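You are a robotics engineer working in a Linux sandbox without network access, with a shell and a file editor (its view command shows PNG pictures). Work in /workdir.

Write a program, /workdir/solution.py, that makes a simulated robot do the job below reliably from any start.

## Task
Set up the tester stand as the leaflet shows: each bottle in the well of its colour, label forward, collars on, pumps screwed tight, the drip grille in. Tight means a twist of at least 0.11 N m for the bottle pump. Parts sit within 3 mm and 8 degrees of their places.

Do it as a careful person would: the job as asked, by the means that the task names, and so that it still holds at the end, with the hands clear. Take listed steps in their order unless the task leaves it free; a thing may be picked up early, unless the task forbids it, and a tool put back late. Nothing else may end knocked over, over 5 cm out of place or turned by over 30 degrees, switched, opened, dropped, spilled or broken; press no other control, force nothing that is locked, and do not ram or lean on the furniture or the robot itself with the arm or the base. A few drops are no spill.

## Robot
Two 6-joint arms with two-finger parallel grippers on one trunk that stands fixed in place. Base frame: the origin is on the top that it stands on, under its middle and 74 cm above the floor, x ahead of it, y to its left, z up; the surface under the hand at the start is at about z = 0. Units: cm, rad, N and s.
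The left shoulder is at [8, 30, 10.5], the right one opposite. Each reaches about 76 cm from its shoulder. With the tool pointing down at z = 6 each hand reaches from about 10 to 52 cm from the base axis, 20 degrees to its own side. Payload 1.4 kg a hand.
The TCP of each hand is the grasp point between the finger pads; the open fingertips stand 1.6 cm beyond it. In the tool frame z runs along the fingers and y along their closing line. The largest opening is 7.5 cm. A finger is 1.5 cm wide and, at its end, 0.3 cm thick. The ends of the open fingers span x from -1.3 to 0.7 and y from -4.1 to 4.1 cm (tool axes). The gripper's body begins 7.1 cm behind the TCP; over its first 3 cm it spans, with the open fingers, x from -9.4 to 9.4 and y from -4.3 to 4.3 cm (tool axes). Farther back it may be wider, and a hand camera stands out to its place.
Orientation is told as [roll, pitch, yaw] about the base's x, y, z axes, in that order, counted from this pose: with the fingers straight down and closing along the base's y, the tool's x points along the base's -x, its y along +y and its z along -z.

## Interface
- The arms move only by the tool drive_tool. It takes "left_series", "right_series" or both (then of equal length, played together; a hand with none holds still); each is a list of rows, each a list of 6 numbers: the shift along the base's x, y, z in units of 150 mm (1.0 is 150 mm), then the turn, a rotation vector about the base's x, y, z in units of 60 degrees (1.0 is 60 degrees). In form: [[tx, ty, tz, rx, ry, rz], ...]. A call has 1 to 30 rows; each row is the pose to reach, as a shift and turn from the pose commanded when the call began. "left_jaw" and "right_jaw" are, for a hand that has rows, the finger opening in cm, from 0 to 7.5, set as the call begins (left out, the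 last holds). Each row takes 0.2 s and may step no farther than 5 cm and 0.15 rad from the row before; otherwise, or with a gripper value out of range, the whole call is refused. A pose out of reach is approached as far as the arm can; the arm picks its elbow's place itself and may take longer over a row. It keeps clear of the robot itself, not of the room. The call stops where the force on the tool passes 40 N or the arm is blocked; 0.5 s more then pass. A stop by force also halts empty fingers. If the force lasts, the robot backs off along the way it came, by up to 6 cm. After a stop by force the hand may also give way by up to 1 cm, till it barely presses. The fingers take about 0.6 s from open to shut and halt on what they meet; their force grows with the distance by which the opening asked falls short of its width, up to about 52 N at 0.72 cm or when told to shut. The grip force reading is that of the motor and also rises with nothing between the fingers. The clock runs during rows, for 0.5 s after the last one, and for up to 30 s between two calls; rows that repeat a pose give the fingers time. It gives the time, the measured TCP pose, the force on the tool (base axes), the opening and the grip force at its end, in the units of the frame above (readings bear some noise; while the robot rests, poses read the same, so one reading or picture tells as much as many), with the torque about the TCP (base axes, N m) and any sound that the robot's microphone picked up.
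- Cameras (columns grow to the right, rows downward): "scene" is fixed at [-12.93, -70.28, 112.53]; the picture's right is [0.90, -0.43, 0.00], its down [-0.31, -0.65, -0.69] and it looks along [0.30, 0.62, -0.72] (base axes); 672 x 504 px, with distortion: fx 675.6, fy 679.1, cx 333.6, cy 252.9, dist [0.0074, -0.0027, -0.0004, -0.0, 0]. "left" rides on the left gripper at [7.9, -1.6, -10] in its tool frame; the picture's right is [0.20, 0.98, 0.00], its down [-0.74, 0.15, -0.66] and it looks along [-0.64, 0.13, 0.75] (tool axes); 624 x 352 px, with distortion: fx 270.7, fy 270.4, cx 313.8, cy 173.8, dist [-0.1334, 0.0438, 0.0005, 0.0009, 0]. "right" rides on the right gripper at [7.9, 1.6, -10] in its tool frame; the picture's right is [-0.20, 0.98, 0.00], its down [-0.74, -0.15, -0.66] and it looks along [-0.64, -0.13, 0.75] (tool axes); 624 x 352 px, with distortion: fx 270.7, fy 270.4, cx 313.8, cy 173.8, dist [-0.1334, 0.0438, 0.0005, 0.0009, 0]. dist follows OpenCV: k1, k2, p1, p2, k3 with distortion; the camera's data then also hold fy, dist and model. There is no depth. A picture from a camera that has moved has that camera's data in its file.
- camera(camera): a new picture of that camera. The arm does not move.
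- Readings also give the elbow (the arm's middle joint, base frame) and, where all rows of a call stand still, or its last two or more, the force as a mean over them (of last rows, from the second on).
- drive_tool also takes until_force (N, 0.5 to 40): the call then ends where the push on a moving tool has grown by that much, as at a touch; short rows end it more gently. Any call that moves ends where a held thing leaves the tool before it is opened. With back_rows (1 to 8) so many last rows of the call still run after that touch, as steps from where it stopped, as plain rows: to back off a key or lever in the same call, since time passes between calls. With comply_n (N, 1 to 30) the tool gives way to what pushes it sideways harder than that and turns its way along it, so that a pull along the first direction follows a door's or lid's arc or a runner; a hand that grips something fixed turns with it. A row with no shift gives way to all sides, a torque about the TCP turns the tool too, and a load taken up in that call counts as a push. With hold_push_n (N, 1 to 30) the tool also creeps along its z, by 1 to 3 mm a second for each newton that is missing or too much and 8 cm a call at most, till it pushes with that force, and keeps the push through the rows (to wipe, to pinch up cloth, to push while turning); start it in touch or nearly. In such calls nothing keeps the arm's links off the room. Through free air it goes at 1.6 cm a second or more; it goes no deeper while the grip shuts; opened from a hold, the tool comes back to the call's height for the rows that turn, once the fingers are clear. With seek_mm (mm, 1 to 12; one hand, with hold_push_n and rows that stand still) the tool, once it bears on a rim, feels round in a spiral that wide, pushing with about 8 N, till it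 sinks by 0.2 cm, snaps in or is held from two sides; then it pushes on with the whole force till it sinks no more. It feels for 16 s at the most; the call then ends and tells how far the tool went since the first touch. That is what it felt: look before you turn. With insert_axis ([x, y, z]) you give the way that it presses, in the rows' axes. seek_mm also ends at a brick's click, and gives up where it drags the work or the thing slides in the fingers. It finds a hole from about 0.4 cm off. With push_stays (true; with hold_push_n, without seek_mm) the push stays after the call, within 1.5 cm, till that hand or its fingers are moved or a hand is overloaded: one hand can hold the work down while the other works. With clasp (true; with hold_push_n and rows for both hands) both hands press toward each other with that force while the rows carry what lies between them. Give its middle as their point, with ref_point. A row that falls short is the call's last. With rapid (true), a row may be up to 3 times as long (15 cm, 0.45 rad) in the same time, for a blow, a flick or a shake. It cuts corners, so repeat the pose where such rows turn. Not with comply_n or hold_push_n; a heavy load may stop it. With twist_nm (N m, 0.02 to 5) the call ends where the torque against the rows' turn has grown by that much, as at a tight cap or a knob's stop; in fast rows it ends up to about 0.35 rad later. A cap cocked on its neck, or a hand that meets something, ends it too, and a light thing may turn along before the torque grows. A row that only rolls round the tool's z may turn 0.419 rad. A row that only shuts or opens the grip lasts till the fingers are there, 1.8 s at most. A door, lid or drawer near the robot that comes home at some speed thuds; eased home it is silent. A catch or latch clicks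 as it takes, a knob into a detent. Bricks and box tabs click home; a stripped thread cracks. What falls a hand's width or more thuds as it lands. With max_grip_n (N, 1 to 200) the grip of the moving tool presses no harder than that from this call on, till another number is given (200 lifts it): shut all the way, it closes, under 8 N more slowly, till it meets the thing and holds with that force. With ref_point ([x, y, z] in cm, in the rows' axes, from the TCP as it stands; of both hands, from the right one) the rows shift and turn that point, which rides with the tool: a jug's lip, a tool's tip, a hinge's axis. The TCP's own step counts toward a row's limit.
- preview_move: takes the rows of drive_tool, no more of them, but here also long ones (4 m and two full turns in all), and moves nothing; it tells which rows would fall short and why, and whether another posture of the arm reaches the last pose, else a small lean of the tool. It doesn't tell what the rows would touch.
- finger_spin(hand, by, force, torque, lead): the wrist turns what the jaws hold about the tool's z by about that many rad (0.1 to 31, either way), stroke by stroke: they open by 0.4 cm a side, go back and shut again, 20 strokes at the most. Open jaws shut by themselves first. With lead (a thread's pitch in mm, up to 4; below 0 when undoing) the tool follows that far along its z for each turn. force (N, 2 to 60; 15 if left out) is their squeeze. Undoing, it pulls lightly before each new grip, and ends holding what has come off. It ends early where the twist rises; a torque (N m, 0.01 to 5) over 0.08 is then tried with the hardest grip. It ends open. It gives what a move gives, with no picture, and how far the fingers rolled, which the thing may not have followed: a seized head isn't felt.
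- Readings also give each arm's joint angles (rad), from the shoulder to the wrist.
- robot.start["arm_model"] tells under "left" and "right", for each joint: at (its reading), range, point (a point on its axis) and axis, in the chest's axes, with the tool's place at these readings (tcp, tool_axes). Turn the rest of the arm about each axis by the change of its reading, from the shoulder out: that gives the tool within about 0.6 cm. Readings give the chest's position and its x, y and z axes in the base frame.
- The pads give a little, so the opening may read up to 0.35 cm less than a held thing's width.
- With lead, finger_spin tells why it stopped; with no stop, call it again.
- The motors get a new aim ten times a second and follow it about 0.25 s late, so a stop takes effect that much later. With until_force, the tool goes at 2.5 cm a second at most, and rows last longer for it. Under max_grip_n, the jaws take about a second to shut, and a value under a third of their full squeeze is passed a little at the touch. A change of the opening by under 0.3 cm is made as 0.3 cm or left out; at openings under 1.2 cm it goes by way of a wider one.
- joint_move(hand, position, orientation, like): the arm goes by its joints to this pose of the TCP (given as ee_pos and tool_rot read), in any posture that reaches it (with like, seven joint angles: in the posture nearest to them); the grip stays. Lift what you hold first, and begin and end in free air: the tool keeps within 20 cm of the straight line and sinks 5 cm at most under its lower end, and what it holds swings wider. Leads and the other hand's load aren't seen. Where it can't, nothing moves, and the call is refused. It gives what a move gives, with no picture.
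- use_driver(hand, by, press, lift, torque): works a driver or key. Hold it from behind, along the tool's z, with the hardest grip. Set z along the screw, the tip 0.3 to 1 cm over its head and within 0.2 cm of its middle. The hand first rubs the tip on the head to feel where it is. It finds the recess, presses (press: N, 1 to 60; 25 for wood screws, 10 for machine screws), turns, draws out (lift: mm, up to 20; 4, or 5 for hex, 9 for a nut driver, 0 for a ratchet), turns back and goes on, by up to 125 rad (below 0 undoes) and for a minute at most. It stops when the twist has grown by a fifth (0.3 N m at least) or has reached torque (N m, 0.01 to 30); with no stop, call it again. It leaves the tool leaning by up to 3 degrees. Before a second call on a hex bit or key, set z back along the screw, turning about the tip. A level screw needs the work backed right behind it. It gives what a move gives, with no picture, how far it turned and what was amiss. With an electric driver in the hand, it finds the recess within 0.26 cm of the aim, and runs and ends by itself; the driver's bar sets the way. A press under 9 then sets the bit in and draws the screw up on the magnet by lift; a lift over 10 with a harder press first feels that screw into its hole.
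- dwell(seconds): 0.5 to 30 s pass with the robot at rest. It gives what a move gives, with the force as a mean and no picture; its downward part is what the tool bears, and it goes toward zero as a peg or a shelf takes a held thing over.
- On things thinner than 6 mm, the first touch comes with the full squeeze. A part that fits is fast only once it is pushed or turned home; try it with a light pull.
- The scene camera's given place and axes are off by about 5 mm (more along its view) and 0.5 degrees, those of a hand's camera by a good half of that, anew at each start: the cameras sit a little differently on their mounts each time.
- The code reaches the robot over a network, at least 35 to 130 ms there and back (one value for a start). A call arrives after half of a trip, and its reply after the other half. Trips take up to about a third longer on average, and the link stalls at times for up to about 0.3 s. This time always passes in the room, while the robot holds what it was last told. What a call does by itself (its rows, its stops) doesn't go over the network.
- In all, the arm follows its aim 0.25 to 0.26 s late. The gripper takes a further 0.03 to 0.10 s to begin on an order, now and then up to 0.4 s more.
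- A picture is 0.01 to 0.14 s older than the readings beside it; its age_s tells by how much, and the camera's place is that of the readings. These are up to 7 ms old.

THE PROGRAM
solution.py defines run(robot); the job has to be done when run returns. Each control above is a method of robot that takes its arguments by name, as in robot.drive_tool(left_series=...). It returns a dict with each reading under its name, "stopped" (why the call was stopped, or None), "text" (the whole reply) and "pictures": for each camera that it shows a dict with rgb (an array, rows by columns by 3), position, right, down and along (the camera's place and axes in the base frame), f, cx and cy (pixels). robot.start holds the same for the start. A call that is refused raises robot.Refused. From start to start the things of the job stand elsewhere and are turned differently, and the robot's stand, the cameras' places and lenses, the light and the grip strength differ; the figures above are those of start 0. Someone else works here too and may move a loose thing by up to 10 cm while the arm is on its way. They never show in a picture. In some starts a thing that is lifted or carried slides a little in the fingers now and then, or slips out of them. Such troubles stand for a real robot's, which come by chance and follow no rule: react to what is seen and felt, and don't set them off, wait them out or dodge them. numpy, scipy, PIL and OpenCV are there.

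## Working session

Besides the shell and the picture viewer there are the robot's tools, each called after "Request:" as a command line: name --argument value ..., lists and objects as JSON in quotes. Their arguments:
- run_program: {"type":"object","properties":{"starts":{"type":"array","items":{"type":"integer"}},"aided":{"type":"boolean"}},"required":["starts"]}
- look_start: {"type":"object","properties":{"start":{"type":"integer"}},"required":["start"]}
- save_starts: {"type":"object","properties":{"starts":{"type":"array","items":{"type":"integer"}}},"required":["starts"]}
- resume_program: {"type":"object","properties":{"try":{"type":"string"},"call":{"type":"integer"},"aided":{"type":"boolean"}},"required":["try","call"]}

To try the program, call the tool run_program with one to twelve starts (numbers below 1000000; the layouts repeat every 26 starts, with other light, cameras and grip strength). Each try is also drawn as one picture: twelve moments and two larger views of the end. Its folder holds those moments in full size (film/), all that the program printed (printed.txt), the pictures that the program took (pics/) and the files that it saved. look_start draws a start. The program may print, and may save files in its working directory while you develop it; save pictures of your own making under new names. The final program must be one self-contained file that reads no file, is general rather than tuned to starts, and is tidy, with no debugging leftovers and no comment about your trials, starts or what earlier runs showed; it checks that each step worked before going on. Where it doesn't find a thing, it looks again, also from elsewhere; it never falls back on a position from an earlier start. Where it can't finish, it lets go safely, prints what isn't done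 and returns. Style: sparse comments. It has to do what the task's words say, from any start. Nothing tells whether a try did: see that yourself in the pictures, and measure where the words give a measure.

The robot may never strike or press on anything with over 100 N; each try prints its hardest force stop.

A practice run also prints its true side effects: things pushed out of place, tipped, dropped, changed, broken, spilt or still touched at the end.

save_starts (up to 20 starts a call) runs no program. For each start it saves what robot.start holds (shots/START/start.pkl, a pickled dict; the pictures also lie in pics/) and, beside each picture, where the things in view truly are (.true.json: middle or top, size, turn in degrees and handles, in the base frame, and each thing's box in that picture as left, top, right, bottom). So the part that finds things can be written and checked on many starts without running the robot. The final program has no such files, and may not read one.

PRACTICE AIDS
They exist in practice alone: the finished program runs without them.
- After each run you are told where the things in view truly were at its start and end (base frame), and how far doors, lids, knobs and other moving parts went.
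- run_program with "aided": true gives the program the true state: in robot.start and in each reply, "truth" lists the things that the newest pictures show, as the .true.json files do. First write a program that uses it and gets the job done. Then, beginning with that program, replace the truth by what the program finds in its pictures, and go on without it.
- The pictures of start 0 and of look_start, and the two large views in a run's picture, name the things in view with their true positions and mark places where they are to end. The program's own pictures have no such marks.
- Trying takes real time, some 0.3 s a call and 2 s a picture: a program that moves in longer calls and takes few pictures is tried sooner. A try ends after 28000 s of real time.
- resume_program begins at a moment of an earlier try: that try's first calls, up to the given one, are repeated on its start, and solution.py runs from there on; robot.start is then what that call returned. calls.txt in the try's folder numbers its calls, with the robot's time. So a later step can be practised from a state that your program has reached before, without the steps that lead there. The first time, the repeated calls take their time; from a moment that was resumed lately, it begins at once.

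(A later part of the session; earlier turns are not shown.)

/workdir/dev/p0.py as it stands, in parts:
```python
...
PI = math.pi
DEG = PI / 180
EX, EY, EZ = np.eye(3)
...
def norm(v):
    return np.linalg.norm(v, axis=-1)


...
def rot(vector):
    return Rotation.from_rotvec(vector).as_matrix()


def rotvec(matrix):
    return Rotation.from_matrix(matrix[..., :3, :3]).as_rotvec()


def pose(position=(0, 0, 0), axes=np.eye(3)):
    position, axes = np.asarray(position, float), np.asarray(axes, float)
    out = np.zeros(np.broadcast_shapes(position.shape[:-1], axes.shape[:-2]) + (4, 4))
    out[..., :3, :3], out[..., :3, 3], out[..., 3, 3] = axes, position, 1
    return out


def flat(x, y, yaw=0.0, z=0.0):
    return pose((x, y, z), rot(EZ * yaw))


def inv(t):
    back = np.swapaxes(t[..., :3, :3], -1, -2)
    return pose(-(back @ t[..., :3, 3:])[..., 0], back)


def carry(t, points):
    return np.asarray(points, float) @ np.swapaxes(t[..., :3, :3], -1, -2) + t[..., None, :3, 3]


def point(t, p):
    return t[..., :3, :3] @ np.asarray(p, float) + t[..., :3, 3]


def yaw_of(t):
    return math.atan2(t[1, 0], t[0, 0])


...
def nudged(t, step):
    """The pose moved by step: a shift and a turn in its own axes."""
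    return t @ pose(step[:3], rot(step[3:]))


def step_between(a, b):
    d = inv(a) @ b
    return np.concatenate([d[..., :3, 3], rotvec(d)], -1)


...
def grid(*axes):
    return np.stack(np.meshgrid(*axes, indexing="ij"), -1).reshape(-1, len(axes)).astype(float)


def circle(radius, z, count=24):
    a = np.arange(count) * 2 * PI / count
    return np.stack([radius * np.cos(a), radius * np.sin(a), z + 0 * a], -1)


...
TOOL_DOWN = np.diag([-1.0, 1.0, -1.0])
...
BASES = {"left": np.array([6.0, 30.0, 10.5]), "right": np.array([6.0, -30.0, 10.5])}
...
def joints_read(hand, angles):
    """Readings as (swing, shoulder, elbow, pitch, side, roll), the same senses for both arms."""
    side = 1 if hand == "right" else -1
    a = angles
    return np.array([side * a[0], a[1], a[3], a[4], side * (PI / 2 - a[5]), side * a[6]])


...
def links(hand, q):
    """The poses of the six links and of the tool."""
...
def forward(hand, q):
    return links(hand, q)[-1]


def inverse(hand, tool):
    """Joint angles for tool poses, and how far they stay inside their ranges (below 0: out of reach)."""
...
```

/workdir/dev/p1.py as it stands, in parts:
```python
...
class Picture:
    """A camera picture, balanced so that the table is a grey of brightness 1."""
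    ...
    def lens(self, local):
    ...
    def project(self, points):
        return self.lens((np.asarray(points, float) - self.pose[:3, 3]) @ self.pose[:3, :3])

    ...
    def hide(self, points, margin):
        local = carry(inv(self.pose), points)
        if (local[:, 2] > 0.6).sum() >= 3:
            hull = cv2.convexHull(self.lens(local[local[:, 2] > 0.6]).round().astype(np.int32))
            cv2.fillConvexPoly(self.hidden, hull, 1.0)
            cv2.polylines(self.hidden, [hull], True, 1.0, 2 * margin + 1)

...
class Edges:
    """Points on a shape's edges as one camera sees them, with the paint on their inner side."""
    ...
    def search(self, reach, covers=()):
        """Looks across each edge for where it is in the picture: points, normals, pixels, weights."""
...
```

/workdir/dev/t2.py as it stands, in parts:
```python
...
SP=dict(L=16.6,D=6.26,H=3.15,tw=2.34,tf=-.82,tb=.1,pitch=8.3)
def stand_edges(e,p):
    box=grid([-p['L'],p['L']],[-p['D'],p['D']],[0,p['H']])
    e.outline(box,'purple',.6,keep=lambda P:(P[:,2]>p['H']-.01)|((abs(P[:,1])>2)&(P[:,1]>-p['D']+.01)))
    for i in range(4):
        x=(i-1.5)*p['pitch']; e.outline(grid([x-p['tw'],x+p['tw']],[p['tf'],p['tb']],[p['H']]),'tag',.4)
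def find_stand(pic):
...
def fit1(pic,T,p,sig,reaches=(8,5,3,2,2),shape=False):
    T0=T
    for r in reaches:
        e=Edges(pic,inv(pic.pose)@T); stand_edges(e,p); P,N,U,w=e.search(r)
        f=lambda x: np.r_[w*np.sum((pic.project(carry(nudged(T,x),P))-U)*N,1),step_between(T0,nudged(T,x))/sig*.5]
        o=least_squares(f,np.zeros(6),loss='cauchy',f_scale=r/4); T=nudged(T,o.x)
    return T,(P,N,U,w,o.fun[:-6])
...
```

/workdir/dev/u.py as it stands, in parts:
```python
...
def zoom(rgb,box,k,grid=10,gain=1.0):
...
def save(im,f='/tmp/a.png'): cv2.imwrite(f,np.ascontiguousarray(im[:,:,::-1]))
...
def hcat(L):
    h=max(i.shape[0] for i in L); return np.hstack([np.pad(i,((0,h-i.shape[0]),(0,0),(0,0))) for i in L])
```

```bash
cd /workdir/dev; cat > x1.py <<'E'

import pickle, time
class X:
    def __init__(s,robot):
        s.r=robot; s.last=robot.start; s.log=[]; s.cmd={}
    def q(s,h): return joints_read(h,s.last[h+'_joint angles'])
    def read(s,h): return pose(s.last[h+'_ee_pos'],Rotation.from_euler('xyz',s.last[h+'_tool_rot']).as_matrix()@TOOL_DOWN)
    def note(s,h,kind):
        s.log.append(dict(kind=kind,hand=h,cmd=s.cmd[h].copy(),o={k:v for k,v in s.last.items() if k not in('pictures','text')}))
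    def jm(s,h,T):
        t=time.time()
        s.last=s.r.joint_move(hand=h,position=list(T[:3,3]),orientation=list(Rotation.from_matrix(T[:3,:3]@TOOL_DOWN).as_euler('xyz')))
        s.cmd[h]=inverse(h,T)[0]; s.note(h,'jm'); print('jm',(s.q(h)-s.cmd[h]).round(3),s.last['time'],round(time.time()-t,1))
    def go(s,h,q,hold=1,step=.1,**kw):
        q0=s.cmd[h]; T0=forward(h,q0)
        n=int(max(1,np.ceil(max(abs(q-q0).max()/step,norm(forward(h,q)[:3,3]-T0[:3,3])/3.5,norm(rotvec(forward(h,q)@inv(T0)))/.12))))
        if n>26:
            s.go(h,(q0+q)/2,0); return s.go(h,q,hold)
        Ts=forward(h,q0+(q-q0)*np.r_[np.arange(1,n+1)/n,[1]*hold][:,None])
        rows=np.c_[(Ts[:,:3,3]-T0[:3,3])/15,rotvec(Ts[:,:3,:3]@T0[:3,:3].T)/(PI/3)]
        s.last=s.r.drive_tool(**{h+'_series':rows.tolist()},**kw); s.cmd[h]=q.copy(); s.note(h,'go')
        if s.last['stopped']: print('STOP',s.last['stopped'])
    def look(s,c,h):
        t=time.time(); o=s.r.camera(camera=c); s.log.append(dict(kind='pic',cam=c,hand=h,cmd=s.cmd[h].copy(),o=s.log[-1]['o'],pic=o['pictures'][c],truth=o.get('truth'))); s.tp=time.time()-t
    def dump(s): pickle.dump(s.log,open('log.pkl','wb'))
E
cat p0.py p1.py x1.py > ../solution.py; sed -n '/^SP=/,/^def fit1/p' t2.py | head -n -1 >> ../solution.py; cat >> ../solution.py <<'E'
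def run(robot):
    x=X(robot); rng=np.random.default_rng(1); t0=time.time()
    S=find_stand(Picture(robot.start['pictures']['scene'])); h='left' if S[1,3]>0 else 'right'
    x.jm(h,pose((34,BASES[h][1],17),rot(-EY*.15)@TOOL_DOWN))
    p=robot.start['pictures'][h]; M=inv(x.read(h))
    M=inv(pose(robot.start[h+'_ee_pos'],Rotation.from_euler('xyz',robot.start[h+'_tool_rot']).as_matrix()@TOOL_DOWN))@Picture(p).pose
    pic=Picture(p); x.look('scene',h)
    tags=carry(S,grid([-12.4,-4.1,4.1,12.4],[-.4],[3.2]))
    n=0
    while n<36:
        T=pose(point(S,(rng.uniform(-16,16),rng.uniform(-14,4),rng.uniform(13.5,20))),rot(np.r_[rng.uniform(-.6,.6),rng.uniform(-.6,.2),0])@rot(EZ*rng.uniform(-1.7,1.7))@TOOL_DOWN)
        q,m=inverse(h,T)
        if m<.06: continue
        path=forward(h,x.cmd[h]+(q-x.cmd[h])*np.linspace(0,1,10)[:,None])
        if path[:,2,3].min()<13.4 or (path@M)[:,2,3].min()<16 or path[:,0,3].max()>42: continue
        pic.pose=T@M; uv=pic.project(tags)
        if ((uv[:,0]>15)&(uv[:,0]<610)&(uv[:,1]>15)&(uv[:,1]<170)).sum()<3: continue
        x.go(h,q); x.look(h,h); n+=1
        if n%12==0:
            x.look('scene',h)
            for d in (.004,.004,.004,.004,-.004,-.004,-.004,-.004,-.004,-.004,-.004,-.004,-.004,-.004,.01,.01,.01,.01):
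                x.go(h,x.cmd[h]+d*np.array([1,1,-1,-1,1,1]))
                if len(x.log)%3==0: x.look(h,h)
    print(time.time()-t0,x.tp,x.last['time'])
    x.dump()
E
```

```text
(no output)
```

Request:
run_program --starts '[24,17,2,1]' --aided true

```text
start 24: the program ran to its end; ended at 167 s after 155 calls; force stops 0; side effects: none; picture: runs/005_start24/film.png
truly, at the start (base frame, cm): blue tester bottle middle [35.8, 73.6, 5.7], turned -96.0 degrees; tester collar middle [21.7, 5.1, 0.5], turned -101.0 degrees; orange tester bottle middle [43.6, 69.4, 5.7], turned -5.0 degrees; tester collar middle [22.5, 24.7, 0.5], turned -49.0 degrees; green tester bottle middle [25.4, 52.0, 5.7], turned 178.0 degrees; tester collar middle [45.7, 34.3, 0.5], turned -70.0 degrees; pink tester bottle middle [42.9, 52.3, 5.7], turned 132.0 degrees; tester collar middle [40.8, 1.8, 0.5], turned 162.0 degrees; drip grille middle [10.1, 51.7, 0.7], turned 101.0 degrees; bottle pump middle [44.9, 7.2, 1.7], turned 132.0 degrees; bottle pump middle [22.0, 12.3, 1.5], turned -87.0 degrees; bottle pump middle [44.3, -4.8, 1.5], turned 91.0 degrees; bottle pump middle [37.8, -21.5, 1.5], turned -85.0 degrees; leaflet middle [66.4, 14.3, 13.3], turned -90.0 degrees
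truly, at the end (base frame, cm): tester collar middle [21.7, 5.1, 0.5], turned -101.0 degrees; orange tester bottle middle [43.6, 69.4, 5.7], turned -5.0 degrees; tester collar middle [22.5, 24.7, 0.5], turned -49.0 degrees; green tester bottle middle [25.4, 52.0, 5.7], turned 178.0 degrees; tester collar middle [45.7, 34.3, 0.5], turned -70.0 degrees; pink tester bottle middle [42.9, 52.3, 5.7], turned 132.0 degrees; tester collar middle [40.8, 1.8, 0.5], turned 162.0 degrees; drip grille middle [10.1, 51.7, 0.7], turned 101.0 degrees; bottle pump middle [44.9, 7.2, 1.7], turned 132.0 degrees; bottle pump middle [22.0, 12.3, 1.5], turned -87.0 degrees; bottle pump middle [44.3, -4.8, 1.5], turned 91.0 degrees; bottle pump middle [37.8, -21.5, 1.5], turned -85.0 degrees
jm [-0.005 -0.004 -0.02   0.008 -0.009 -0.012] 1.4 0.7
148.98946404457092 0.7049586772918701 167.0

start 17: the program ran to its end; ended at 174 s after 155 calls; force stops 0; side effects: none; picture: runs/005_start17/film.png
truly, at the start (base frame, cm): blue tester bottle middle [47.5, 3.2, 5.7], turned 152.0 degrees; tester collar middle [43.6, -26.8, 0.5], turned -59.0 degrees; orange tester bottle middle [36.9, -2.3, 5.7], turned -136.0 degrees; tester collar middle [46.1, -35.2, 0.5], turned 109.0 degrees; green tester bottle middle [31.3, 10.3, 5.7], turned 39.0 degrees; tester collar middle [46.5, -41.2, 0.5], turned 18.0 degrees; pink tester bottle middle [12.5, -13.7, 5.7], turned 4.0 degrees; tester collar middle [6.9, -62.6, 0.5], turned 143.0 degrees; drip grille middle [21.0, 4.9, 0.7], turned -87.0 degrees; bottle pump middle [20.6, -37.0, 1.5], turned 142.0 degrees; bottle pump middle [23.5, -46.3, 1.5], turned 162.0 degrees; bottle pump middle [39.9, -51.2, 1.5],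 turned -133.0 degrees; bottle pump middle [20.9, -62.4, 1.5], turned -43.0 degrees; leaflet middle [62.8, -25.8, 13.3], turned -90.0 degrees; sealed cotton pads carton middle [68.0, 27.0, 4.5], turned -89.0 degrees; sealed tint gloves carton middle [68.0, 55.0, 4.5], turned -82.0 degrees
truly, at the end (base frame, cm): blue tester bottle middle [47.5, 3.2, 5.7], turned 152.0 degrees; tester collar middle [43.6, -26.8, 0.5], turned -59.0 degrees; orange tester bottle middle [36.9, -2.3, 5.7], turned -136.0 degrees; tester collar middle [46.1, -35.2, 0.5], turned 109.0 degrees; green tester bottle middle [31.3, 10.3, 5.7], turned 39.0 degrees; tester collar middle [46.5, -41.2, 0.5], turned 18.0 degrees; pink tester bottle middle [12.5, -13.7, 5.7], turned 4.0 degrees; tester collar middle [6.9, -62.6, 0.5], turned 143.0 degrees; drip grille middle [21.0, 4.9, 0.7], turned -87.0 degrees; bottle pump middle [20.6, -37.0, 1.5], turned 142.0 degrees; bottle pump middle [23.5, -46.3, 1.5], turned 162.0 degrees; bottle pump middle [39.9, -51.2, 1.5], turned -133.0 degrees; bottle pump middle [20.9, -62.4, 1.5], turned -43.0 degrees; sealed cotton pads carton middle [68.0, 27.0, 4.5], turned -89.0 degrees; leaflet middle [62.8, -25.8, 13.3], turned -90.0 degrees; sealed tint gloves carton middle [68.0, 55.0, 4.5], turned -82.0 degrees
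jm [ 0.005 -0.004 -0.022  0.024  0.011  0.01 ] 1.4 1.2
148.7977752685547 0.5779790878295898 173.8

start 2: the program ran to its end; ended at 169 s after 155 calls; force stops 0; side effects: none; picture: runs/005_start2/film.png
truly, at the start (base frame, cm): blue tester bottle middle [54.1, 6.3, 5.7], turned -66.0 degrees; tester collar middle [46.3, -28.8, 0.5], turned -115.0 degrees; orange tester bottle middle [25.7, -2.9, 5.7], turned -154.0 degrees; tester collar middle [39.9, -4.0, 0.5], turned 51.0 degrees; green tester bottle middle [19.7, 19.9, 5.7], turned -43.0 degrees; tester collar middle [46.1, -37.3, 0.5], turned 111.0 degrees; pink tester bottle middle [46.5, 12.7, 5.7], turned 84.0 degrees; tester collar middle [18.5, -26.6, 0.5], turned 46.0 degrees; drip grille middle [20.9, 8.0, 0.7], turned -5.0 degrees; bottle pump middle [14.9, -45.2, 1.5], turned -5.0 degrees; bottle pump middle [45.0, -56.4, 1.5], turned 108.0 degrees; bottle pump middle [36.4, -68.5, 1.5], turned 87.0 degrees; bottle pump middle [28.2, -45.1, 1.5], turned -112.0 degrees; leaflet middle [66.0, -32.1, 13.3], turned -90.0 degrees; sealed cotton pads carton middle [68.0, 27.0, 4.5], turned -89.0 degrees; sealed tint gloves carton middle [68.0, 55.0, 4.5], turned -82.0 degrees
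truly, at the end (base frame, cm): blue tester bottle middle [54.1, 6.3, 5.7], turned -66.0 degrees; tester collar middle [46.3, -28.8, 0.5], turned -115.0 degrees; orange tester bottle middle [25.7, -2.9, 5.7], turned -154.0 degrees; tester collar middle [39.9, -4.0, 0.5], turned 51.0 degrees; green tester bottle middle [19.7, 19.9, 5.7], turned -43.0 degrees; tester collar middle [46.1, -37.3, 0.5], turned 111.0 degrees; pink tester bottle middle [46.5, 12.7, 5.7], turned 84.0 degrees; tester collar middle [18.5, -26.6, 0.5], turned 46.0 degrees; drip grille middle [20.9, 8.0, 0.7], turned -5.0 degrees; bottle pump middle [14.9, -45.2, 1.5], turned -5.0 degrees; bottle pump middle [45.0, -56.4, 1.5], turned 108.0 degrees; bottle pump middle [36.4, -68.5, 1.5], turned 87.0 degrees; bottle pump middle [28.2, -45.1, 1.5], turned -112.0 degrees; sealed cotton pads carton middle [68.0, 27.0, 4.5], turned -89.0 degrees; sealed tint gloves carton middle [68.0, 55.0, 4.5], turned -82.0 degrees; small mirror middle [45.5, 67.8, 4.7], turned -110.0 degrees
jm [ 0.005 -0.009 -0.015  0.018  0.009  0.009] 1.4 0.8
148.97314500808716 0.9090783596038818 169.2

start 1: the program ran to its end; ended at 173 s after 155 calls; force stops 0; side effects: none; picture: runs/005_start1/film.png
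truly, at the start (base frame, cm): blue tester bottle middle [28.5, 55.7, 5.7], turned -55.0 degrees; tester collar middle [17.5, 29.9, 0.5], turned 56.0 degrees; orange tester bottle middle [15.4, 58.4, 5.7], turned 70.0 degrees; tester collar middle [38.6, 2.5, 0.5], turned -13.0 degrees; green tester bottle middle [43.6, 53.3, 5.7], turned -60.0 degrees; tester collar middle [44.3, 0.3, 0.5], turned 14.0 degrees; pink tester bottle middle [39.3, 61.8, 5.7], turned 78.0 degrees; tester collar middle [17.7, 20.2, 0.5], turned -47.0 degrees; drip grille middle [33.7, 45.9, 0.7], turned -5.0 degrees; bottle pump middle [47.1, 17.9, 1.5], turned -29.0 degrees; bottle pump middle [44.8, 2.0, 1.5], turned 76.0 degrees; bottle pump middle [16.8, 15.4, 1.5], turned 92.0 degrees; bottle pump middle [18.1, -4.2, 1.5], turned 177.0 degrees; leaflet middle [65.4, 13.1, 13.3], turned -90.0 degrees
truly, at the end (base frame, cm): blue tester bottle middle [28.5, 55.7, 5.7], turned -55.0 degrees; tester collar middle [17.5, 29.9, 0.5], turned 56.0 degrees; orange tester bottle middle [15.4, 58.4, 5.7], turned 70.0 degrees; tester collar middle [38.6, 2.5, 0.5], turned -13.0 degrees; green tester bottle middle [43.6, 53.3, 5.7], turned -60.0 degrees; tester collar middle [44.3, 0.3, 0.5], turned 14.0 degrees; pink tester bottle middle [39.3, 61.8, 5.7], turned 78.0 degrees; tester collar middle [17.7, 20.2, 0.5], turned -47.0 degrees; drip grille middle [33.7, 45.9, 0.7], turned -5.0 degrees; bottle pump middle [47.1, 17.9, 1.5], turned -29.0 degrees; bottle pump middle [44.8, 2.0, 1.5], turned 76.0 degrees; bottle pump middle [16.8, 15.4, 1.5], turned 92.0 degrees; bottle pump middle [18.1, -4.2, 1.5], turned 177.0 degrees; leaflet middle [65.4, 13.1, 13.3], turned -90.0 degrees
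jm [-0.007 -0.011 -0.016  0.004 -0.011 -0.01 ] 1.4 0.8
155.41278409957886 0.5988893508911133 172.7
```

```bash
cd /workdir/dev; cat > a1.py <<'E'
from t2 import *
import glob
for f in sorted(glob.glob('../runs/005_*/log.pkl')):
    L=pickle.load(open(f,'rb')); h=L[0]['hand']
    G=[l for l in L if l['kind'] in('go','jm')]
    C=np.array([l['cmd'] for l in G]); Q=np.array([joints_read(h,l['o'][h+'_joint angles']) for l in G])
    d=np.diff(C,axis=0); e=(Q-C)[1:]; big=abs(d).max(1)>.05
    print(f,h)
    for j in range(6):
        k=big&(abs(d[:,j])>.06); A=np.c_[np.ones(k.sum()),np.sign(d[k,j])]; c=np.linalg.lstsq(A,e[k,j],rcond=None)[0]
        print('   j%d bias %.4f dead %.4f resid %.4f'%(j,c[0],c[1],np.std(A@c-e[k,j])),end='')
        if j%3==2: print()
    if '24' in f:
        i=np.where(~big)[0][0]
        for k in range(i-1,i+18): print((d[k]*1000).round(),(e[k]*1000).round(),((Q[k+1]-Q[k])*1000).round() if k>=i else '',G[k+1]['o'][h+'_contact_force'])
E
python3 a1.py
```

```text
../runs/005_start1/log.pkl left
   j0 bias -0.0002 dead -0.0053 resid 0.0030   j1 bias -0.0003 dead -0.0098 resid 0.0029   j2 bias 0.0004 dead -0.0149 resid 0.0025
   j3 bias 0.0027 dead -0.0134 resid 0.0033   j4 bias 0.0009 dead -0.0184 resid 0.0035   j5 bias -0.0011 dead -0.0155 resid 0.0031
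../runs/005_start17/log.pkl right
   j0 bias 0.0002 dead -0.0080 resid 0.0048   j1 bias -0.0018 dead -0.0100 resid 0.0049   j2 bias 0.0040 dead -0.0156 resid 0.0043
   j3 bias 0.0000 dead -0.0124 resid 0.0038   j4 bias 0.0003 dead -0.0153 resid 0.0041   j5 bias -0.0003 dead -0.0154 resid 0.0052
../runs/005_start2/log.pkl right
   j0 bias 0.0006 dead -0.0061 resid 0.0026   j1 bias -0.0006 dead -0.0096 resid 0.0040   j2 bias 0.0029 dead -0.0140 resid 0.0037
   j3 bias 0.0011 dead -0.0129 resid 0.0038   j4 bias -0.0001 dead -0.0151 resid 0.0033   j5 bias -0.0000 dead -0.0127 resid 0.0045
../runs/005_start24/log.pkl left
   j0 bias -0.0009 dead -0.0059 resid 0.0056   j1 bias 0.0000 dead -0.0089 resid 0.0042   j2 bias 0.0016 dead -0.0141 resid 0.0044
   j3 bias 0.0006 dead -0.0129 resid 0.0055   j4 bias 0.0010 dead -0.0150 resid 0.0031   j5 bias -0.0004 dead -0.0123 resid 0.0055
[-972. -153.  134.   10.  277.   37.] [  5.   9.  -8.  -8. -16. -10.]  [1.4, -1.5, 1.3]
[ 4.  4. -4. -4.  4.  4.] [ -1.   5.  -4.  -4. -11. -10.] [-2.  0.  0.  0.  9.  4.] [0.6, 0.2, 0.5]
[ 4.  4. -4. -4.  4.  4.] [ -3.   1.  -1.   0. -10. -13.] [ 2.  0. -1.  0.  5.  1.] [0.3, 0.2, 0.4]
[ 4.  4. -4. -4.  4.  4.] [ -3.  -3.   3.   4. -12. -10.] [4. 0. 0. 0. 2. 7.] [-0.2, -0.1, -0.4]
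[ 4.  4. -4. -4.  4.  4.] [ -6.  -7.   7.   8. -12. -10.] [1. 0. 0. 0. 4. 4.] [-0.6, 0.0, -0.4]
[-4. -4.  4.  4. -4. -4.] [-3.  1.  3.  4. -8. -8.] [-1.  4.  0.  0.  0. -2.] [-1.2, 0.8, 0.2]
[-4. -4.  4.  4. -4. -4.] [-3.  5. -1.  0. -4. -4.] [-4.  0.  0.  0.  0.  0.] [0.2, 0.2, -1.0]
[-4. -4.  4.  4. -4. -4.] [ 1.  9. -5. -4. -2.  0.] [ 0.  0.  0.  0. -2.  0.] [0.1, -0.2, 0.4]
[-4. -4.  4.  4. -4. -4.] [ 2. 11. -9. -8.  2.  2.] [-3. -2.  0.  0.  0. -2.] [1.6, -0.7, 1.2]
[-4. -4.  4.  4. -4. -4.] [  6.  15. -12.  -8.   6.   6.] [0. 0. 1. 4. 0. 0.] [2.0, -0.6, 1.4]
[-4. -4.  4.  4. -4. -4.] [  1.  12. -14.  -9.  10.   3.] [-9. -7.  2.  3.  0. -7.] [1.7, -0.4, 1.0]
[-4. -4.  4.  4. -4. -4.] [  1.  14. -18.  -6.   7.   4.] [-4. -2.  0.  7. -7. -3.] [1.1, -1.0, 1.0]
[-4. -4.  4.  4. -4. -4.] [  2.   9. -13.  -8.  11.   4.] [-3. -9.  9.  2.  0. -4.] [1.2, -1.2, 0.2]
[-4. -4.  4.  4. -4. -4.] [  6.   6. -10.  -8.   8.   8.] [ 0. -7.  7.  4. -7.  0.] [0.5, -0.3, 1.5]
[-4. -4.  4.  4. -4. -4.] [ 8.  9. -9. -9.  5. 11.] [-2. -1.  5.  3. -7. -1.] [0.9, -1.3, 0.4]
[ 10.  10. -10. -10.  10.  10.] [ 0. -1.  1.  1. -3.  2.] [2. 0. 0. 0. 2. 1.] [0.5, 0.2, 0.5]
[ 10.  10. -10. -10.  10.  10.] [ -5. -11.   9.   8. -10.  -6.] [ 5.  0. -2. -3.  3.  2.] [-0.4, 0.3, -0.2]
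[ 10.  10. -10. -10.  10.  10.] [ -3.  -6.  12.   7. -11.  -5.] [ 12.  15.  -7. -11.   9.  11.] [-1.3, -0.5, -1.4]
[ 10.  10. -10. -10.  10.  10.] [ -2.  -7.  12.  10. -16.  -5.] [ 11.   9. -10.  -7.   5.  10.] [-1.5, 0.9, -1.3]
```

```bash
cd /workdir/dev; cat > a2.py <<'E'
from t2 import *
import glob
SP['pitch']=8.25
for k in('L','D','H','tw','tf','tb'): SP[k]*=8.25/8.3
def hide_fingers(pic,M):
    keep=pic.pose; pic.pose=M
    for s in(-1,1):
        pic.hide([(.6,s*3.6,1.9),(-.6,s*3.6,1.9),(.6,s*4.3,1.9),(-.6,s*4.3,1.9),(2.5,s*3.6,-5.5),(-2.5,s*3.6,-5.5),(2.5,s*6.3,-5),(-2.5,s*6.3,-5)],5)
    pic.hidden[300:]=1
    pic.pose=keep
def rd(o,h): return pose(o[h+'_ee_pos'],Rotation.from_euler('xyz',o[h+'_tool_rot']).as_matrix()@TOOL_DOWN)
if __name__=='__main__':
  R={}
  for f in sorted(glob.glob('../runs/005_*/log.pkl')):
    L=pickle.load(open(f,'rb')); h=L[0]['hand']
    sc=[l for l in L if l.get('cam')=='scene']
    Ss=[]
    for l in sc:
        pic=Picture(l['pic']); Ss.append(fit1(pic,find_stand(pic),SP,np.array([2,2,.05,.001,.001,.2]))[0])
    S=Ss[0]; print(f,[s[:3,3].round(2) for s in Ss],yaw_of(S)/DEG)
    out=[];prev=None;sg=np.zeros(6);lq=None
    for i,l in enumerate(L):
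        q=joints_read(h,l['o'][h+'_joint angles'])
        if lq is not None: sg=np.where(abs(q-lq)>.0015,np.clip(sg+(q-lq)/.01,-1,1),sg)
        lq=q
        if l.get('cam')!=h: continue
        pic=Picture(l['pic']); Tr=rd(l['o'],h); M=inv(Tr)@pic.pose; hide_fingers(pic,M)
        best=None
        for k in range(6):
            T=S if k==0 else nudged(S,np.random.randn(6)*[.8,.8,.5,0,0,.02])
            T,(P,N,U,w,r)=fit1(pic,T,SP,np.array([2,2,2,.1,.1,.1]),(20,12,6,3,2))
            e=Edges(pic,inv(pic.pose)@T); stand_edges(e,SP); e.search(2)
            sco=(w*(abs(r)<.7)).sum()/e.expected
            if best is None or sco>best[0]: best=(sco,T,w,r,P,N,U)
            if sco>.75: break
        sco,T,w,r,P,N,U=best
        C=S@inv(T)@pic.pose
        out.append(dict(q=inverse(h,Tr)[0],sg=sg.copy(),cmd=l['cmd'],M=M,C=C,sco=sco,P=P,N=N,U=U,w=w,pic={k:v for k,v in l['pic'].items() if k!='rgb'}))
        if '24' in f and len(out)<14:
            st=step_between(Tr,C@inv(M)); print('%.2f n%d rms %.2f'%(sco,w.sum(),np.sqrt(np.mean(r[w>.5]**2))),st[:3],st[3:]/DEG,inverse(h,C@inv(M))[0]-out[-1]['q'])
    R[f]=(h,S,out); print(np.sort([o['sco'] for o in out])[:10])
  pickle.dump(R,open('cal.pkl','wb'))
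E
python3 a2.py
```

```text
../runs/005_start1/log.pkl [array([33.61, 22.48,  0.07]), array([33.61, 22.5 ,  0.04]), array([33.61, 22.5 ,  0.05]), array([33.61, 22.48,  0.05])] -89.80390376875914
[0.84  0.874 0.876 0.903 0.919 0.92  0.935 0.939 0.939 0.944]
../runs/005_start17/log.pkl [array([ 33.09, -27.63,   0.05]), array([ 33.11, -27.33,   0.  ]), array([ 33.1 , -27.64,   0.02]), array([ 33.12, -27.64,   0.01])] -90.16006475553904
[0.777 0.796 0.812 0.861 0.901 0.909 0.913 0.917 0.923 0.924]
../runs/005_start2/log.pkl [array([ 33.27, -28.14,  -0.  ]), array([ 33.23, -36.21,   0.  ]), array([ 33.27, -28.13,   0.  ]), array([ 33.27, -28.14,  -0.  ])] -90.44027794013687
[0.821 0.827 0.848 0.859 0.86  0.862 0.863 0.864 0.866 0.867]
../runs/005_start24/log.pkl [array([33.5 , 23.39, -1.33]), array([33.41, 23.32, -1.21]), array([33.51, 23.4 , -1.34]), array([33.5 , 23.39, -1.32])] -89.6061578383039
0.94 n138 rms 0.26 [ 1.907  0.338 -0.058] [-0.961  1.12  -0.756] [-0.016 -0.052  0.056  0.02   0.018 -0.027]
0.92 n149 rms 0.25 [ 1.824  0.738 -0.444] [-0.271  0.892 -0.905] [ 0.033 -0.062  0.047  0.043 -0.018  0.019]
0.91 n135 rms 0.30 [ 1.019 -0.479  0.091] [ 1.267  0.563 -0.615] [ 0.005 -0.029  0.034  0.008 -0.02  -0.009]
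0.92 n172 rms 0.31 [ 1.271  0.313 -0.173] [ 1.33   0.299 -1.176] [ 0.064 -0.025  0.028  0.034 -0.031  0.052]
0.95 n182 rms 0.23 [ 1.475  0.277 -0.1  ] [ 0.78   0.796 -0.806] [ 0.022 -0.043  0.048  0.01  -0.02   0.008]
0.96 n184 rms 0.29 [ 1.351  0.017 -0.072] [ 0.913  0.659 -0.827] [ 0.018 -0.042  0.033  0.02  -0.02   0.003]
0.95 n127 rms 0.25 [ 1.343  0.823 -0.168] [-0.706  0.526 -0.94 ] [-0.    -0.049  0.041  0.022  0.006 -0.014]
0.92 n181 rms 0.24 [ 1.393 -0.014  0.179] [-0.908  0.966 -0.554] [-0.031 -0.013  0.038  0.014  0.001 -0.053]
0.92 n193 rms 0.37 [ 1.64   0.217 -0.316] [ 1.147 -0.056 -1.275] [ 0.077 -0.027  0.038  0.041 -0.035  0.069]
0.98 n161 rms 0.21 [ 1.191  0.676 -0.358] [ 0.947  0.631 -1.327] [ 0.04  -0.018  0.032  0.02  -0.016  0.026]
0.95 n186 rms 0.28 [ 1.131  0.075 -0.068] [ 1.399  0.547 -0.791] [ 0.033 -0.026  0.027  0.018 -0.025  0.021]
0.96 n183 rms 0.27 [ 1.576 -0.44   0.084] [ 0.735  0.809 -0.911] [ 0.011 -0.047  0.041  0.021 -0.01  -0.008]
0.95 n185 rms 0.27 [ 1.484 -0.532  0.061] [ 0.711  0.776 -0.462] [ 0.003 -0.045  0.039  0.022 -0.009 -0.008]
[0.815 0.858 0.868 0.869 0.869 0.872 0.881 0.881 0.881 0.884]
```

```bash
cd /workdir/dev; cat > a3.py <<'E'
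from t2 import *
R=pickle.load(open('cal.pkl','rb'))
AX=(2,1,1,1,2,0)
def torques(h,q):
    F=links(h,q); m=[(1,(0,0,13),1.47),(2,(12,0,5),.98),(3,(4,0,2),.47),(4,(2,0,0),.4),(5,(8,0,-2),.75)]
    out=np.zeros(q.shape)
    for j in range(6):
        for i,c,w in m:
            if i>=j: out[:,j]+=np.sum(np.cross(point(F[i],c)-F[j][:,:3,3],[0,0,-w*.0981])*F[j][:,:3,AX[j]],1)
    return out
for f,(h,S,out) in R.items():
    q=np.array([o['q'] for o in out]); sg=np.array([o['sg'] for o in out]); C=inv(S)@np.array([o['C'] for o in out]); M=out[0]['M']; tq=torques(h,q); ce=np.array([o['cmd'] for o in out])-q
    print(f,h,'torque',tq.mean(0),tq.std(0))
    for name,use in(('offs',[1,0,0,0,0]),('+flex',[1,1,0,0,0]),('+play',[1,1,1,0,0]),('+gsign',[1,1,1,1,0]),('+scale',[1,1,1,1,1])):
        def res(x):
            dq=x[12:18]+use[1]*x[18:24]*tq+use[2]*x[24:30]*sg+use[3]*x[30:36]*np.tanh(tq/.05)+use[4]*x[36:42]*(q-q.mean(0))
            return step_between(forward(h,q+dq)@nudged(M,x[6:12]),nudged(S,x[:6])@C)
        o=least_squares(lambda x:np.r_[(res(x)/[.1,.1,.1,.004,.004,.004]).ravel(),x/np.r_[1,1,1,.02,.02,.02,.2,.2,.2,.005,.005,.005,[.05]*6,[.05]*6,[.02]*18]],np.zeros(42),loss='soft_l1')
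        r=res(o.x); print('  ',name,'rms mm',r[:,:3].std(0)*10,'deg',r[:,3:].std(0)/DEG)
        if name in('+play','+scale'): print('      S',o.x[:6],'M',o.x[6:12],'\n      off',o.x[12:18],'flex',o.x[18:24],'play',o.x[24:30],*(('\n      gs',o.x[30:36],'sc',o.x[36:42]) if name=='+scale' else ()))
E
python3 a3.py
```

```text
../runs/005_start1/log.pkl left torque [0.    3.528 5.421 0.317 0.051 0.012] [0.    1.956 0.211 0.266 0.159 0.037]
   offs rms mm [0.689 1.162 1.288] deg [0.201 0.189 0.157]
   +flex rms mm [0.657 1.155 1.292] deg [0.207 0.18  0.121]
   +play rms mm [0.644 1.076 1.275] deg [0.189 0.122 0.095]
      S [-0.12   0.129 -0.236 -0.016  0.003 -0.003] M [ 0.011  0.072 -0.276  0.004  0.003  0.002] 
      off [ 0.006  0.016 -0.05   0.008 -0.026 -0.058] flex [0.    0.001 0.006 0.002 0.005 0.008] play [-0.002  0.001  0.001  0.001 -0.002  0.001]
   +gsign rms mm [0.644 1.07  1.266] deg [0.181 0.119 0.09 ]
   +scale rms mm [0.624 1.077 1.242] deg [0.174 0.103 0.093]
      S [-0.093  0.145 -0.429 -0.016  0.002 -0.003] M [ 0.012  0.044 -0.213  0.001  0.002  0.001] 
      off [ 0.007  0.017 -0.03   0.003 -0.026 -0.059] flex [-0.     0.     0.004  0.003 -0.023 -0.   ] play [-0.003  0.     0.001  0.001 -0.002  0.   ] 
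      gs [ 0.     0.001 -0.004  0.001  0.002  0.002] sc [-0.     0.01   0.008  0.006 -0.012  0.002]
../runs/005_start17/log.pkl right torque [0.    3.326 5.396 0.284 0.128 0.028] [0.    1.644 0.233 0.282 0.187 0.04 ]
   offs rms mm [1.069 0.976 1.207] deg [0.159 0.233 0.17 ]
   +flex rms mm [1.056 0.987 1.224] deg [0.141 0.22  0.135]
   +play rms mm [0.982 1.034 1.299] deg [0.136 0.173 0.123]
      S [-0.155  0.075 -0.147 -0.019 -0.001 -0.001] M [-0.157  0.014 -0.578  0.001 -0.003 -0.002] 
      off [-0.003  0.01  -0.018  0.017 -0.005 -0.092] flex [0.    0.001 0.002 0.006 0.011 0.025] play [-0.002  0.    -0.    -0.    -0.001 -0.   ]
   +gsign rms mm [0.977 1.022 1.28 ] deg [0.136 0.169 0.118]
   +scale rms mm [0.981 0.968 1.281] deg [0.146 0.154 0.118]
      S [-0.183  0.086 -0.223 -0.019 -0.    -0.001] M [-0.157  0.003 -0.519 -0.001 -0.003 -0.002] 
      off [-0.003  0.011 -0.003  0.018 -0.003 -0.091] flex [-0.     0.001 -0.     0.001 -0.001  0.01 ] play [-0.002  0.    -0.    -0.    -0.001 -0.   ] 
      gs [ 0.     0.    -0.001  0.002  0.001  0.002] sc [ 0.001  0.005  0.01  -0.002 -0.005  0.003]
../runs/005_start2/log.pkl right torque [0.    3.887 5.35  0.203 0.046 0.011] [0.    1.733 0.211 0.275 0.192 0.039]
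   offs rms mm [0.831 1.008 1.078] deg [0.18  0.24  0.194]
   +flex rms mm [0.872 0.965 1.041] deg [0.162 0.211 0.127]
   +play rms mm [0.811 0.98  1.043] deg [0.161 0.156 0.114]
      S [-0.544  0.63  -0.605 -0.018  0.008 -0.003] M [-0.102 -0.088 -0.331  0.001 -0.004 -0.003] 
      off [-0.011  0.007  0.017 -0.029  0.    -0.08 ] flex [-0.     0.002 -0.001  0.011  0.011  0.041] play [-0.003  0.    -0.     0.    -0.001  0.   ]
   +gsign rms mm [0.79  0.954 1.017] deg [0.158 0.153 0.118]
   +scale rms mm [0.766 0.901 1.006] deg [0.161 0.137 0.131]
      S [-0.537  0.672 -0.731 -0.018  0.008 -0.003] M [-0.117 -0.085 -0.278 -0.    -0.005 -0.003] 
      off [-0.011  0.003  0.022 -0.033  0.001 -0.08 ] flex [-0.     0.003 -0.002  0.008  0.001  0.029] play [-0.003 -0.     0.     0.    -0.001 -0.001] 
      gs [-0.    -0.     0.003  0.002  0.001  0.   ] sc [-0.    -0.004  0.007  0.004 -0.003  0.002]
../runs/005_start24/log.pkl left torque [ 0.     3.24   5.489  0.376 -0.002  0.005] [0.    1.864 0.27  0.305 0.136 0.033]
   offs rms mm [0.654 0.816 1.192] deg [0.154 0.182 0.156]
   +flex rms mm [0.641 0.767 1.143] deg [0.145 0.172 0.117]
   +play rms mm [0.547 0.72  1.114] deg [0.13  0.129 0.09 ]
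      S [ 0.249 -0.293  1.646 -0.016  0.003  0.001] M [-0.09   0.171 -1.431 -0.004  0.     0.001] 
      off [ 0.013  0.02  -0.069  0.049 -0.014 -0.002] flex [ 0.     0.001  0.007 -0.002  0.009  0.023] play [-0.003  0.001  0.001 -0.    -0.002  0.   ]
   +gsign rms mm [0.548 0.718 1.11 ] deg [0.128 0.129 0.091]
   +scale rms mm [0.565 0.714 1.11 ] deg [0.129 0.121 0.073]
      S [ 0.266 -0.293  1.417 -0.016  0.003  0.002] M [-0.092  0.174 -1.434 -0.003  0.     0.001] 
      off [ 0.013  0.014 -0.051  0.038 -0.014 -0.002] flex [0.    0.002 0.006 0.002 0.021 0.024] play [-0.003  0.     0.    -0.    -0.002 -0.   ] 
      gs [-0.    -0.    -0.006  0.001  0.    -0.   ] sc [-0.    -0.005  0.003  0.008  0.009  0.002]
```

```bash
cd /workdir/dev; cat > a4.py <<'E'
from a2 import *
import scipy.sparse as sp
R=pickle.load(open('cal.pkl','rb'))
exec(open('a3.py').read().split("for f,(h,S,out)")[0].split("R=pickle.load(open('cal.pkl','rb'))")[1])
K=['L','D','H','tw','tf','tb','pitch','tz','bias_t','bias_o']; p0=dict(SP,tz=0,bias_t=0,bias_o=0)
D=[]
for f,(h,S,out) in R.items():
    out=[o for o in out[:46]][::2]
    q=np.array([o['q'] for o in out]); pic=Picture(dict(out[0]['pic'],rgb=np.zeros((352,624,3))))
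    idx=np.concatenate([[i]*len(o['w']) for i,o in enumerate(out)]); P,N,U,w=[np.concatenate([o[k] for o in out]) for k in 'PNUw']
    tag=(abs(P[:,1])<1)&(abs(P[:,0])<15.5); i=np.round(P[:,0]/p0['pitch']+1.5)
    D.append((h,S,out[0]['M'],q,torques(h,q),pic,idx,P,N,U,w,tag,i))
nq=[len(d[3]) for d in D]
def res(x,full=False):
    p=dict(zip(K,x[:10])); flex=x[10:16]; k=16; r=[flex/.02*.3]
    for h,S,M,q,tq,pic,idx,P,N,U,w,tag,i in D:
        y=x[k:k+15]; k+=15; n=x[k:k+6*len(q)].reshape(-1,6); k+=6*len(q)
        Q=np.where(tag[:,None],np.c_[(i-1.5)*p['pitch']+(P[:,0]-(i-1.5)*p0['pitch'])*p['tw']/p0['tw'],p['tf']+(P[:,1]-p0['tf'])/(p0['tb']-p0['tf'])*(p['tb']-p['tf']),0*i+p['H']+p['tz']],P*[p['L']/p0['L'],p['D']/p0['D'],p['H']/p0['H']])
        V=inv(forward(h,q+y[9:15]+flex*tq+n)@nudged(M,y[3:9]))@flat(S[0,3]+y[0],S[1,3]+y[1],yaw_of(S)+y[2])
        loc=np.einsum('nij,nj->ni',V[idx,:3,:3],Q)+V[idx,:3,3]
        r+=[w*(np.sum((pic.lens(loc)-U)*N,1)+np.where(tag,p['bias_t'],p['bias_o'])),n.ravel()/.002*.5,y/np.r_[.6,.6,.01,.25,.25,.25,.005,.005,.005,[.05]*6]*.5]
    return np.concatenate(r)
x0=np.r_[[p0[k] for k in K],np.zeros(6+sum(15+6*n for n in nq))]
x=x0.copy()
for it in range(7):
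    r=res(x); J=np.array([(res(x+1e-5*e)-r)/1e-5 for e in np.eye(len(x))]).T
    W=1/(1+(r/max(.5,8/2**it))**2); W[:6]=1
    H=J.T@(J*W[:,None]); x=x-np.linalg.solve(H+1e-6*np.eye(len(x)),J.T@(W*r))
sd=np.sqrt(np.diag(np.linalg.inv(H)))*.5
print({k:(round(float(v),3),round(float(s),3)) for k,v,s in zip(K,x,sd)},'flex',x[10:16]*1000,np.median(abs(r)))
k=16
for n in nq: print(x[k:k+15],'noise',x[k+15:k+15+6*n].reshape(-1,6).std(0)*1000); k+=15+6*n
E
time python3 a4.py
```

```text
{'L': (16.416, 0.037), 'D': (6.227, 0.016), 'H': (3.166, 0.112), 'tw': (2.283, 0.006), 'tf': (-0.82, 0.006), 'tb': (0.06, 0.005), 'pitch': (8.155, 0.017), 'tz': (0.038, 0.008), 'bias_t': (0.218, 0.025), 'bias_o': (-0.294, 0.08)} flex [ 0.     0.34  -0.388  4.474 -8.014 35.114] 0.09327419205973825
[ 0.236  0.285 -0.003  0.02   0.265 -0.226  0.006  0.002  0.001  0.011 -0.006  0.011 -0.011 -0.024 -0.055] noise [1.636 0.479 1.218 1.127 3.273 0.979]
[ 0.334  0.215 -0.001 -0.096  0.148 -0.433 -0.002 -0.002 -0.001 -0.002 -0.007  0.019 -0.    -0.005 -0.091] noise [2.55  0.63  0.931 1.296 4.065 1.044]
[ 0.83   0.57  -0.002 -0.102  0.075 -0.192  0.003 -0.003 -0.002 -0.012 -0.01   0.019 -0.027  0.002 -0.08 ] noise [2.377 0.502 0.708 1.313 3.301 0.772]
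[-0.141 -0.208  0.001 -0.094  0.46  -1.411 -0.004  0.003  0.004  0.014 -0.006  0.02   0.007 -0.013 -0.002] noise [2.446 0.65  1.301 1.535 3.923 0.581]
real	0m13.030s
user	0m13.857s
sys	0m0.531s
```

```bash
cd /workdir/dev; cat > a5.py <<'E'
from a2 import *
R=pickle.load(open('cal.pkl','rb'))
ims=[]
for f in('../runs/005_start24/log.pkl','../runs/005_start1/log.pkl'):
    h,S,out=R[f]; L=[l for l in pickle.load(open(f,'rb')) if l.get('cam')==h]
    k=int(np.argmin([(inv(S)@o['C'])[1,3] for o in out])); o=out[k]; pic=Picture(L[k]['pic'],o['C'])
    im=zoom(pic.raw,(60,0,560,200),1.8,0,1.3)
    for p in pic.project(carry(S,np.r_[grid(np.arange(-16.4,16.5,.82),[-6.25],[0,3.2]),grid([-16.4,16.4],np.arange(-6.25,6.3,1.25),[3.2])])): cv2.circle(im,(int((p[0]-60)*1.8),int(p[1]*1.8)),1,(255,0,0),-1)
    ims.append(im)
    print((inv(S)@o['C'])[:3,3],(inv(S)@Picture(L[k]['pic']).pose)[:3,3],S[:3,3])
save(hcat(ims))
E
python3 a5.py
```

```text
[ 11.735 -26.505  20.771] [ 12.235 -25.29   21.609] [33.504 23.394 -1.328]
[  4.744 -23.35   24.7  ] [  3.927 -22.474  24.347] [33.605 22.481  0.066]
```

View /tmp/a.png

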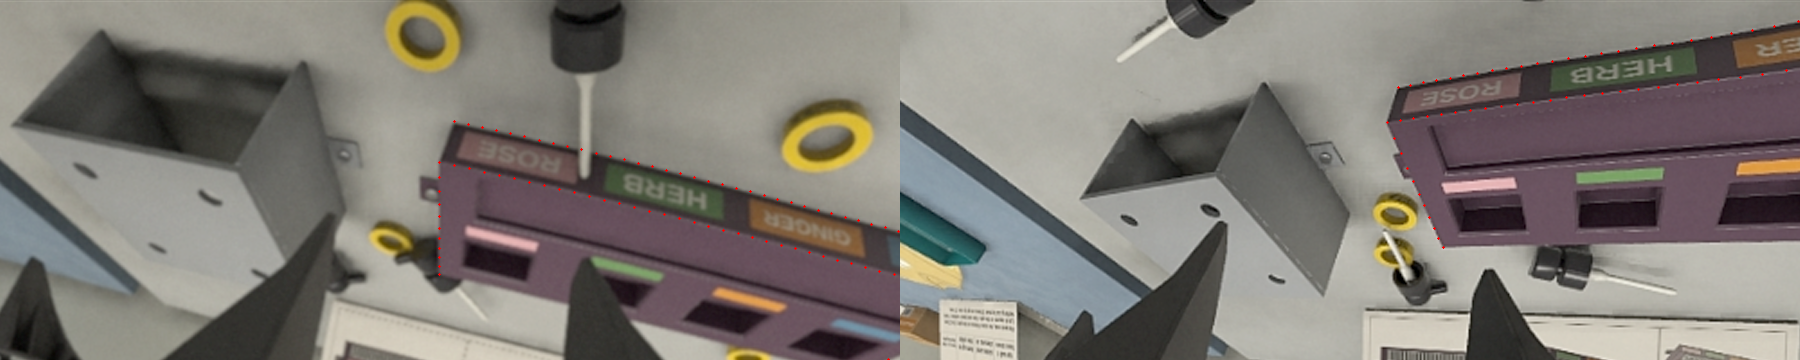

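```bash
cd /workdir/dev; python3 - <<'E'
s=open('a4.py').read()
s=s.replace("y=x[k:k+15]; k+=15;","y=x[k:k+20]; k+=20; pic.focal=np.array([270.7,270.4])*(1+y[15]); pic.centre=np.array([313.8,173.8])+y[16:18]; pic.dist[0]=-.1334+y[19];")
s=s.replace("yaw_of(S)+y[2])","yaw_of(S)+y[2],y[18])").replace("[.05]*6]*.5","[.05]*6,.05,5,5,1,.02]*.5").replace("15+6*n","20+6*n").replace("x[k:k+15],'noise',x[k+15:","x[k:k+9],x[k+9:k+15],x[k+15:k+20],'noise',x[k+20:")
open('a4b.py','w').write(s)
E
python3 a4b.py
```

```text
{'L': (16.47, 0.037), 'D': (6.238, 0.017), 'H': (0.415, 0.194), 'tw': (2.291, 0.006), 'tf': (-0.816, 0.006), 'tb': (0.065, 0.005), 'pitch': (8.186, 0.018), 'tz': (0.053, 0.009), 'bias_t': (0.224, 0.025), 'bias_o': (-0.108, 0.095)} flex [ 0.     0.37  -1.086  3.637 -5.415 33.891] 0.09221786197119561
[ 0.13   0.292 -0.003 -0.008  0.245 -0.211  0.007  0.001  0.001] [ 0.011 -0.006  0.006 -0.    -0.024 -0.056] [-0.004 -0.479 -0.876  2.961 -0.002] noise [1.652 0.433 0.968 1.036 1.966 1.39 ]
[ 0.294  0.195 -0.001 -0.141  0.11  -0.342  0.001 -0.002 -0.001] [-0.001 -0.006  0.02   0.004 -0.006 -0.09 ] [-0.006 -0.253 -1.321  2.755 -0.001] noise [1.829 0.576 0.726 1.171 3.238 0.988]
[ 0.791  0.559 -0.002 -0.138  0.035 -0.114  0.006 -0.005 -0.002] [-0.012 -0.009  0.018 -0.023  0.002 -0.081] [-0.005 -0.78  -1.425  2.782 -0.001] noise [2.259 0.465 0.656 1.038 2.614 0.874]
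[-0.236 -0.207  0.001 -0.146  0.438 -1.407 -0.001  0.001  0.002] [ 0.013 -0.004  0.008  0.023 -0.013 -0.001] [-0.004 -0.685 -1.136  3.097 -0.001] noise [2.011 0.615 0.925 1.228 2.946 0.582]
```

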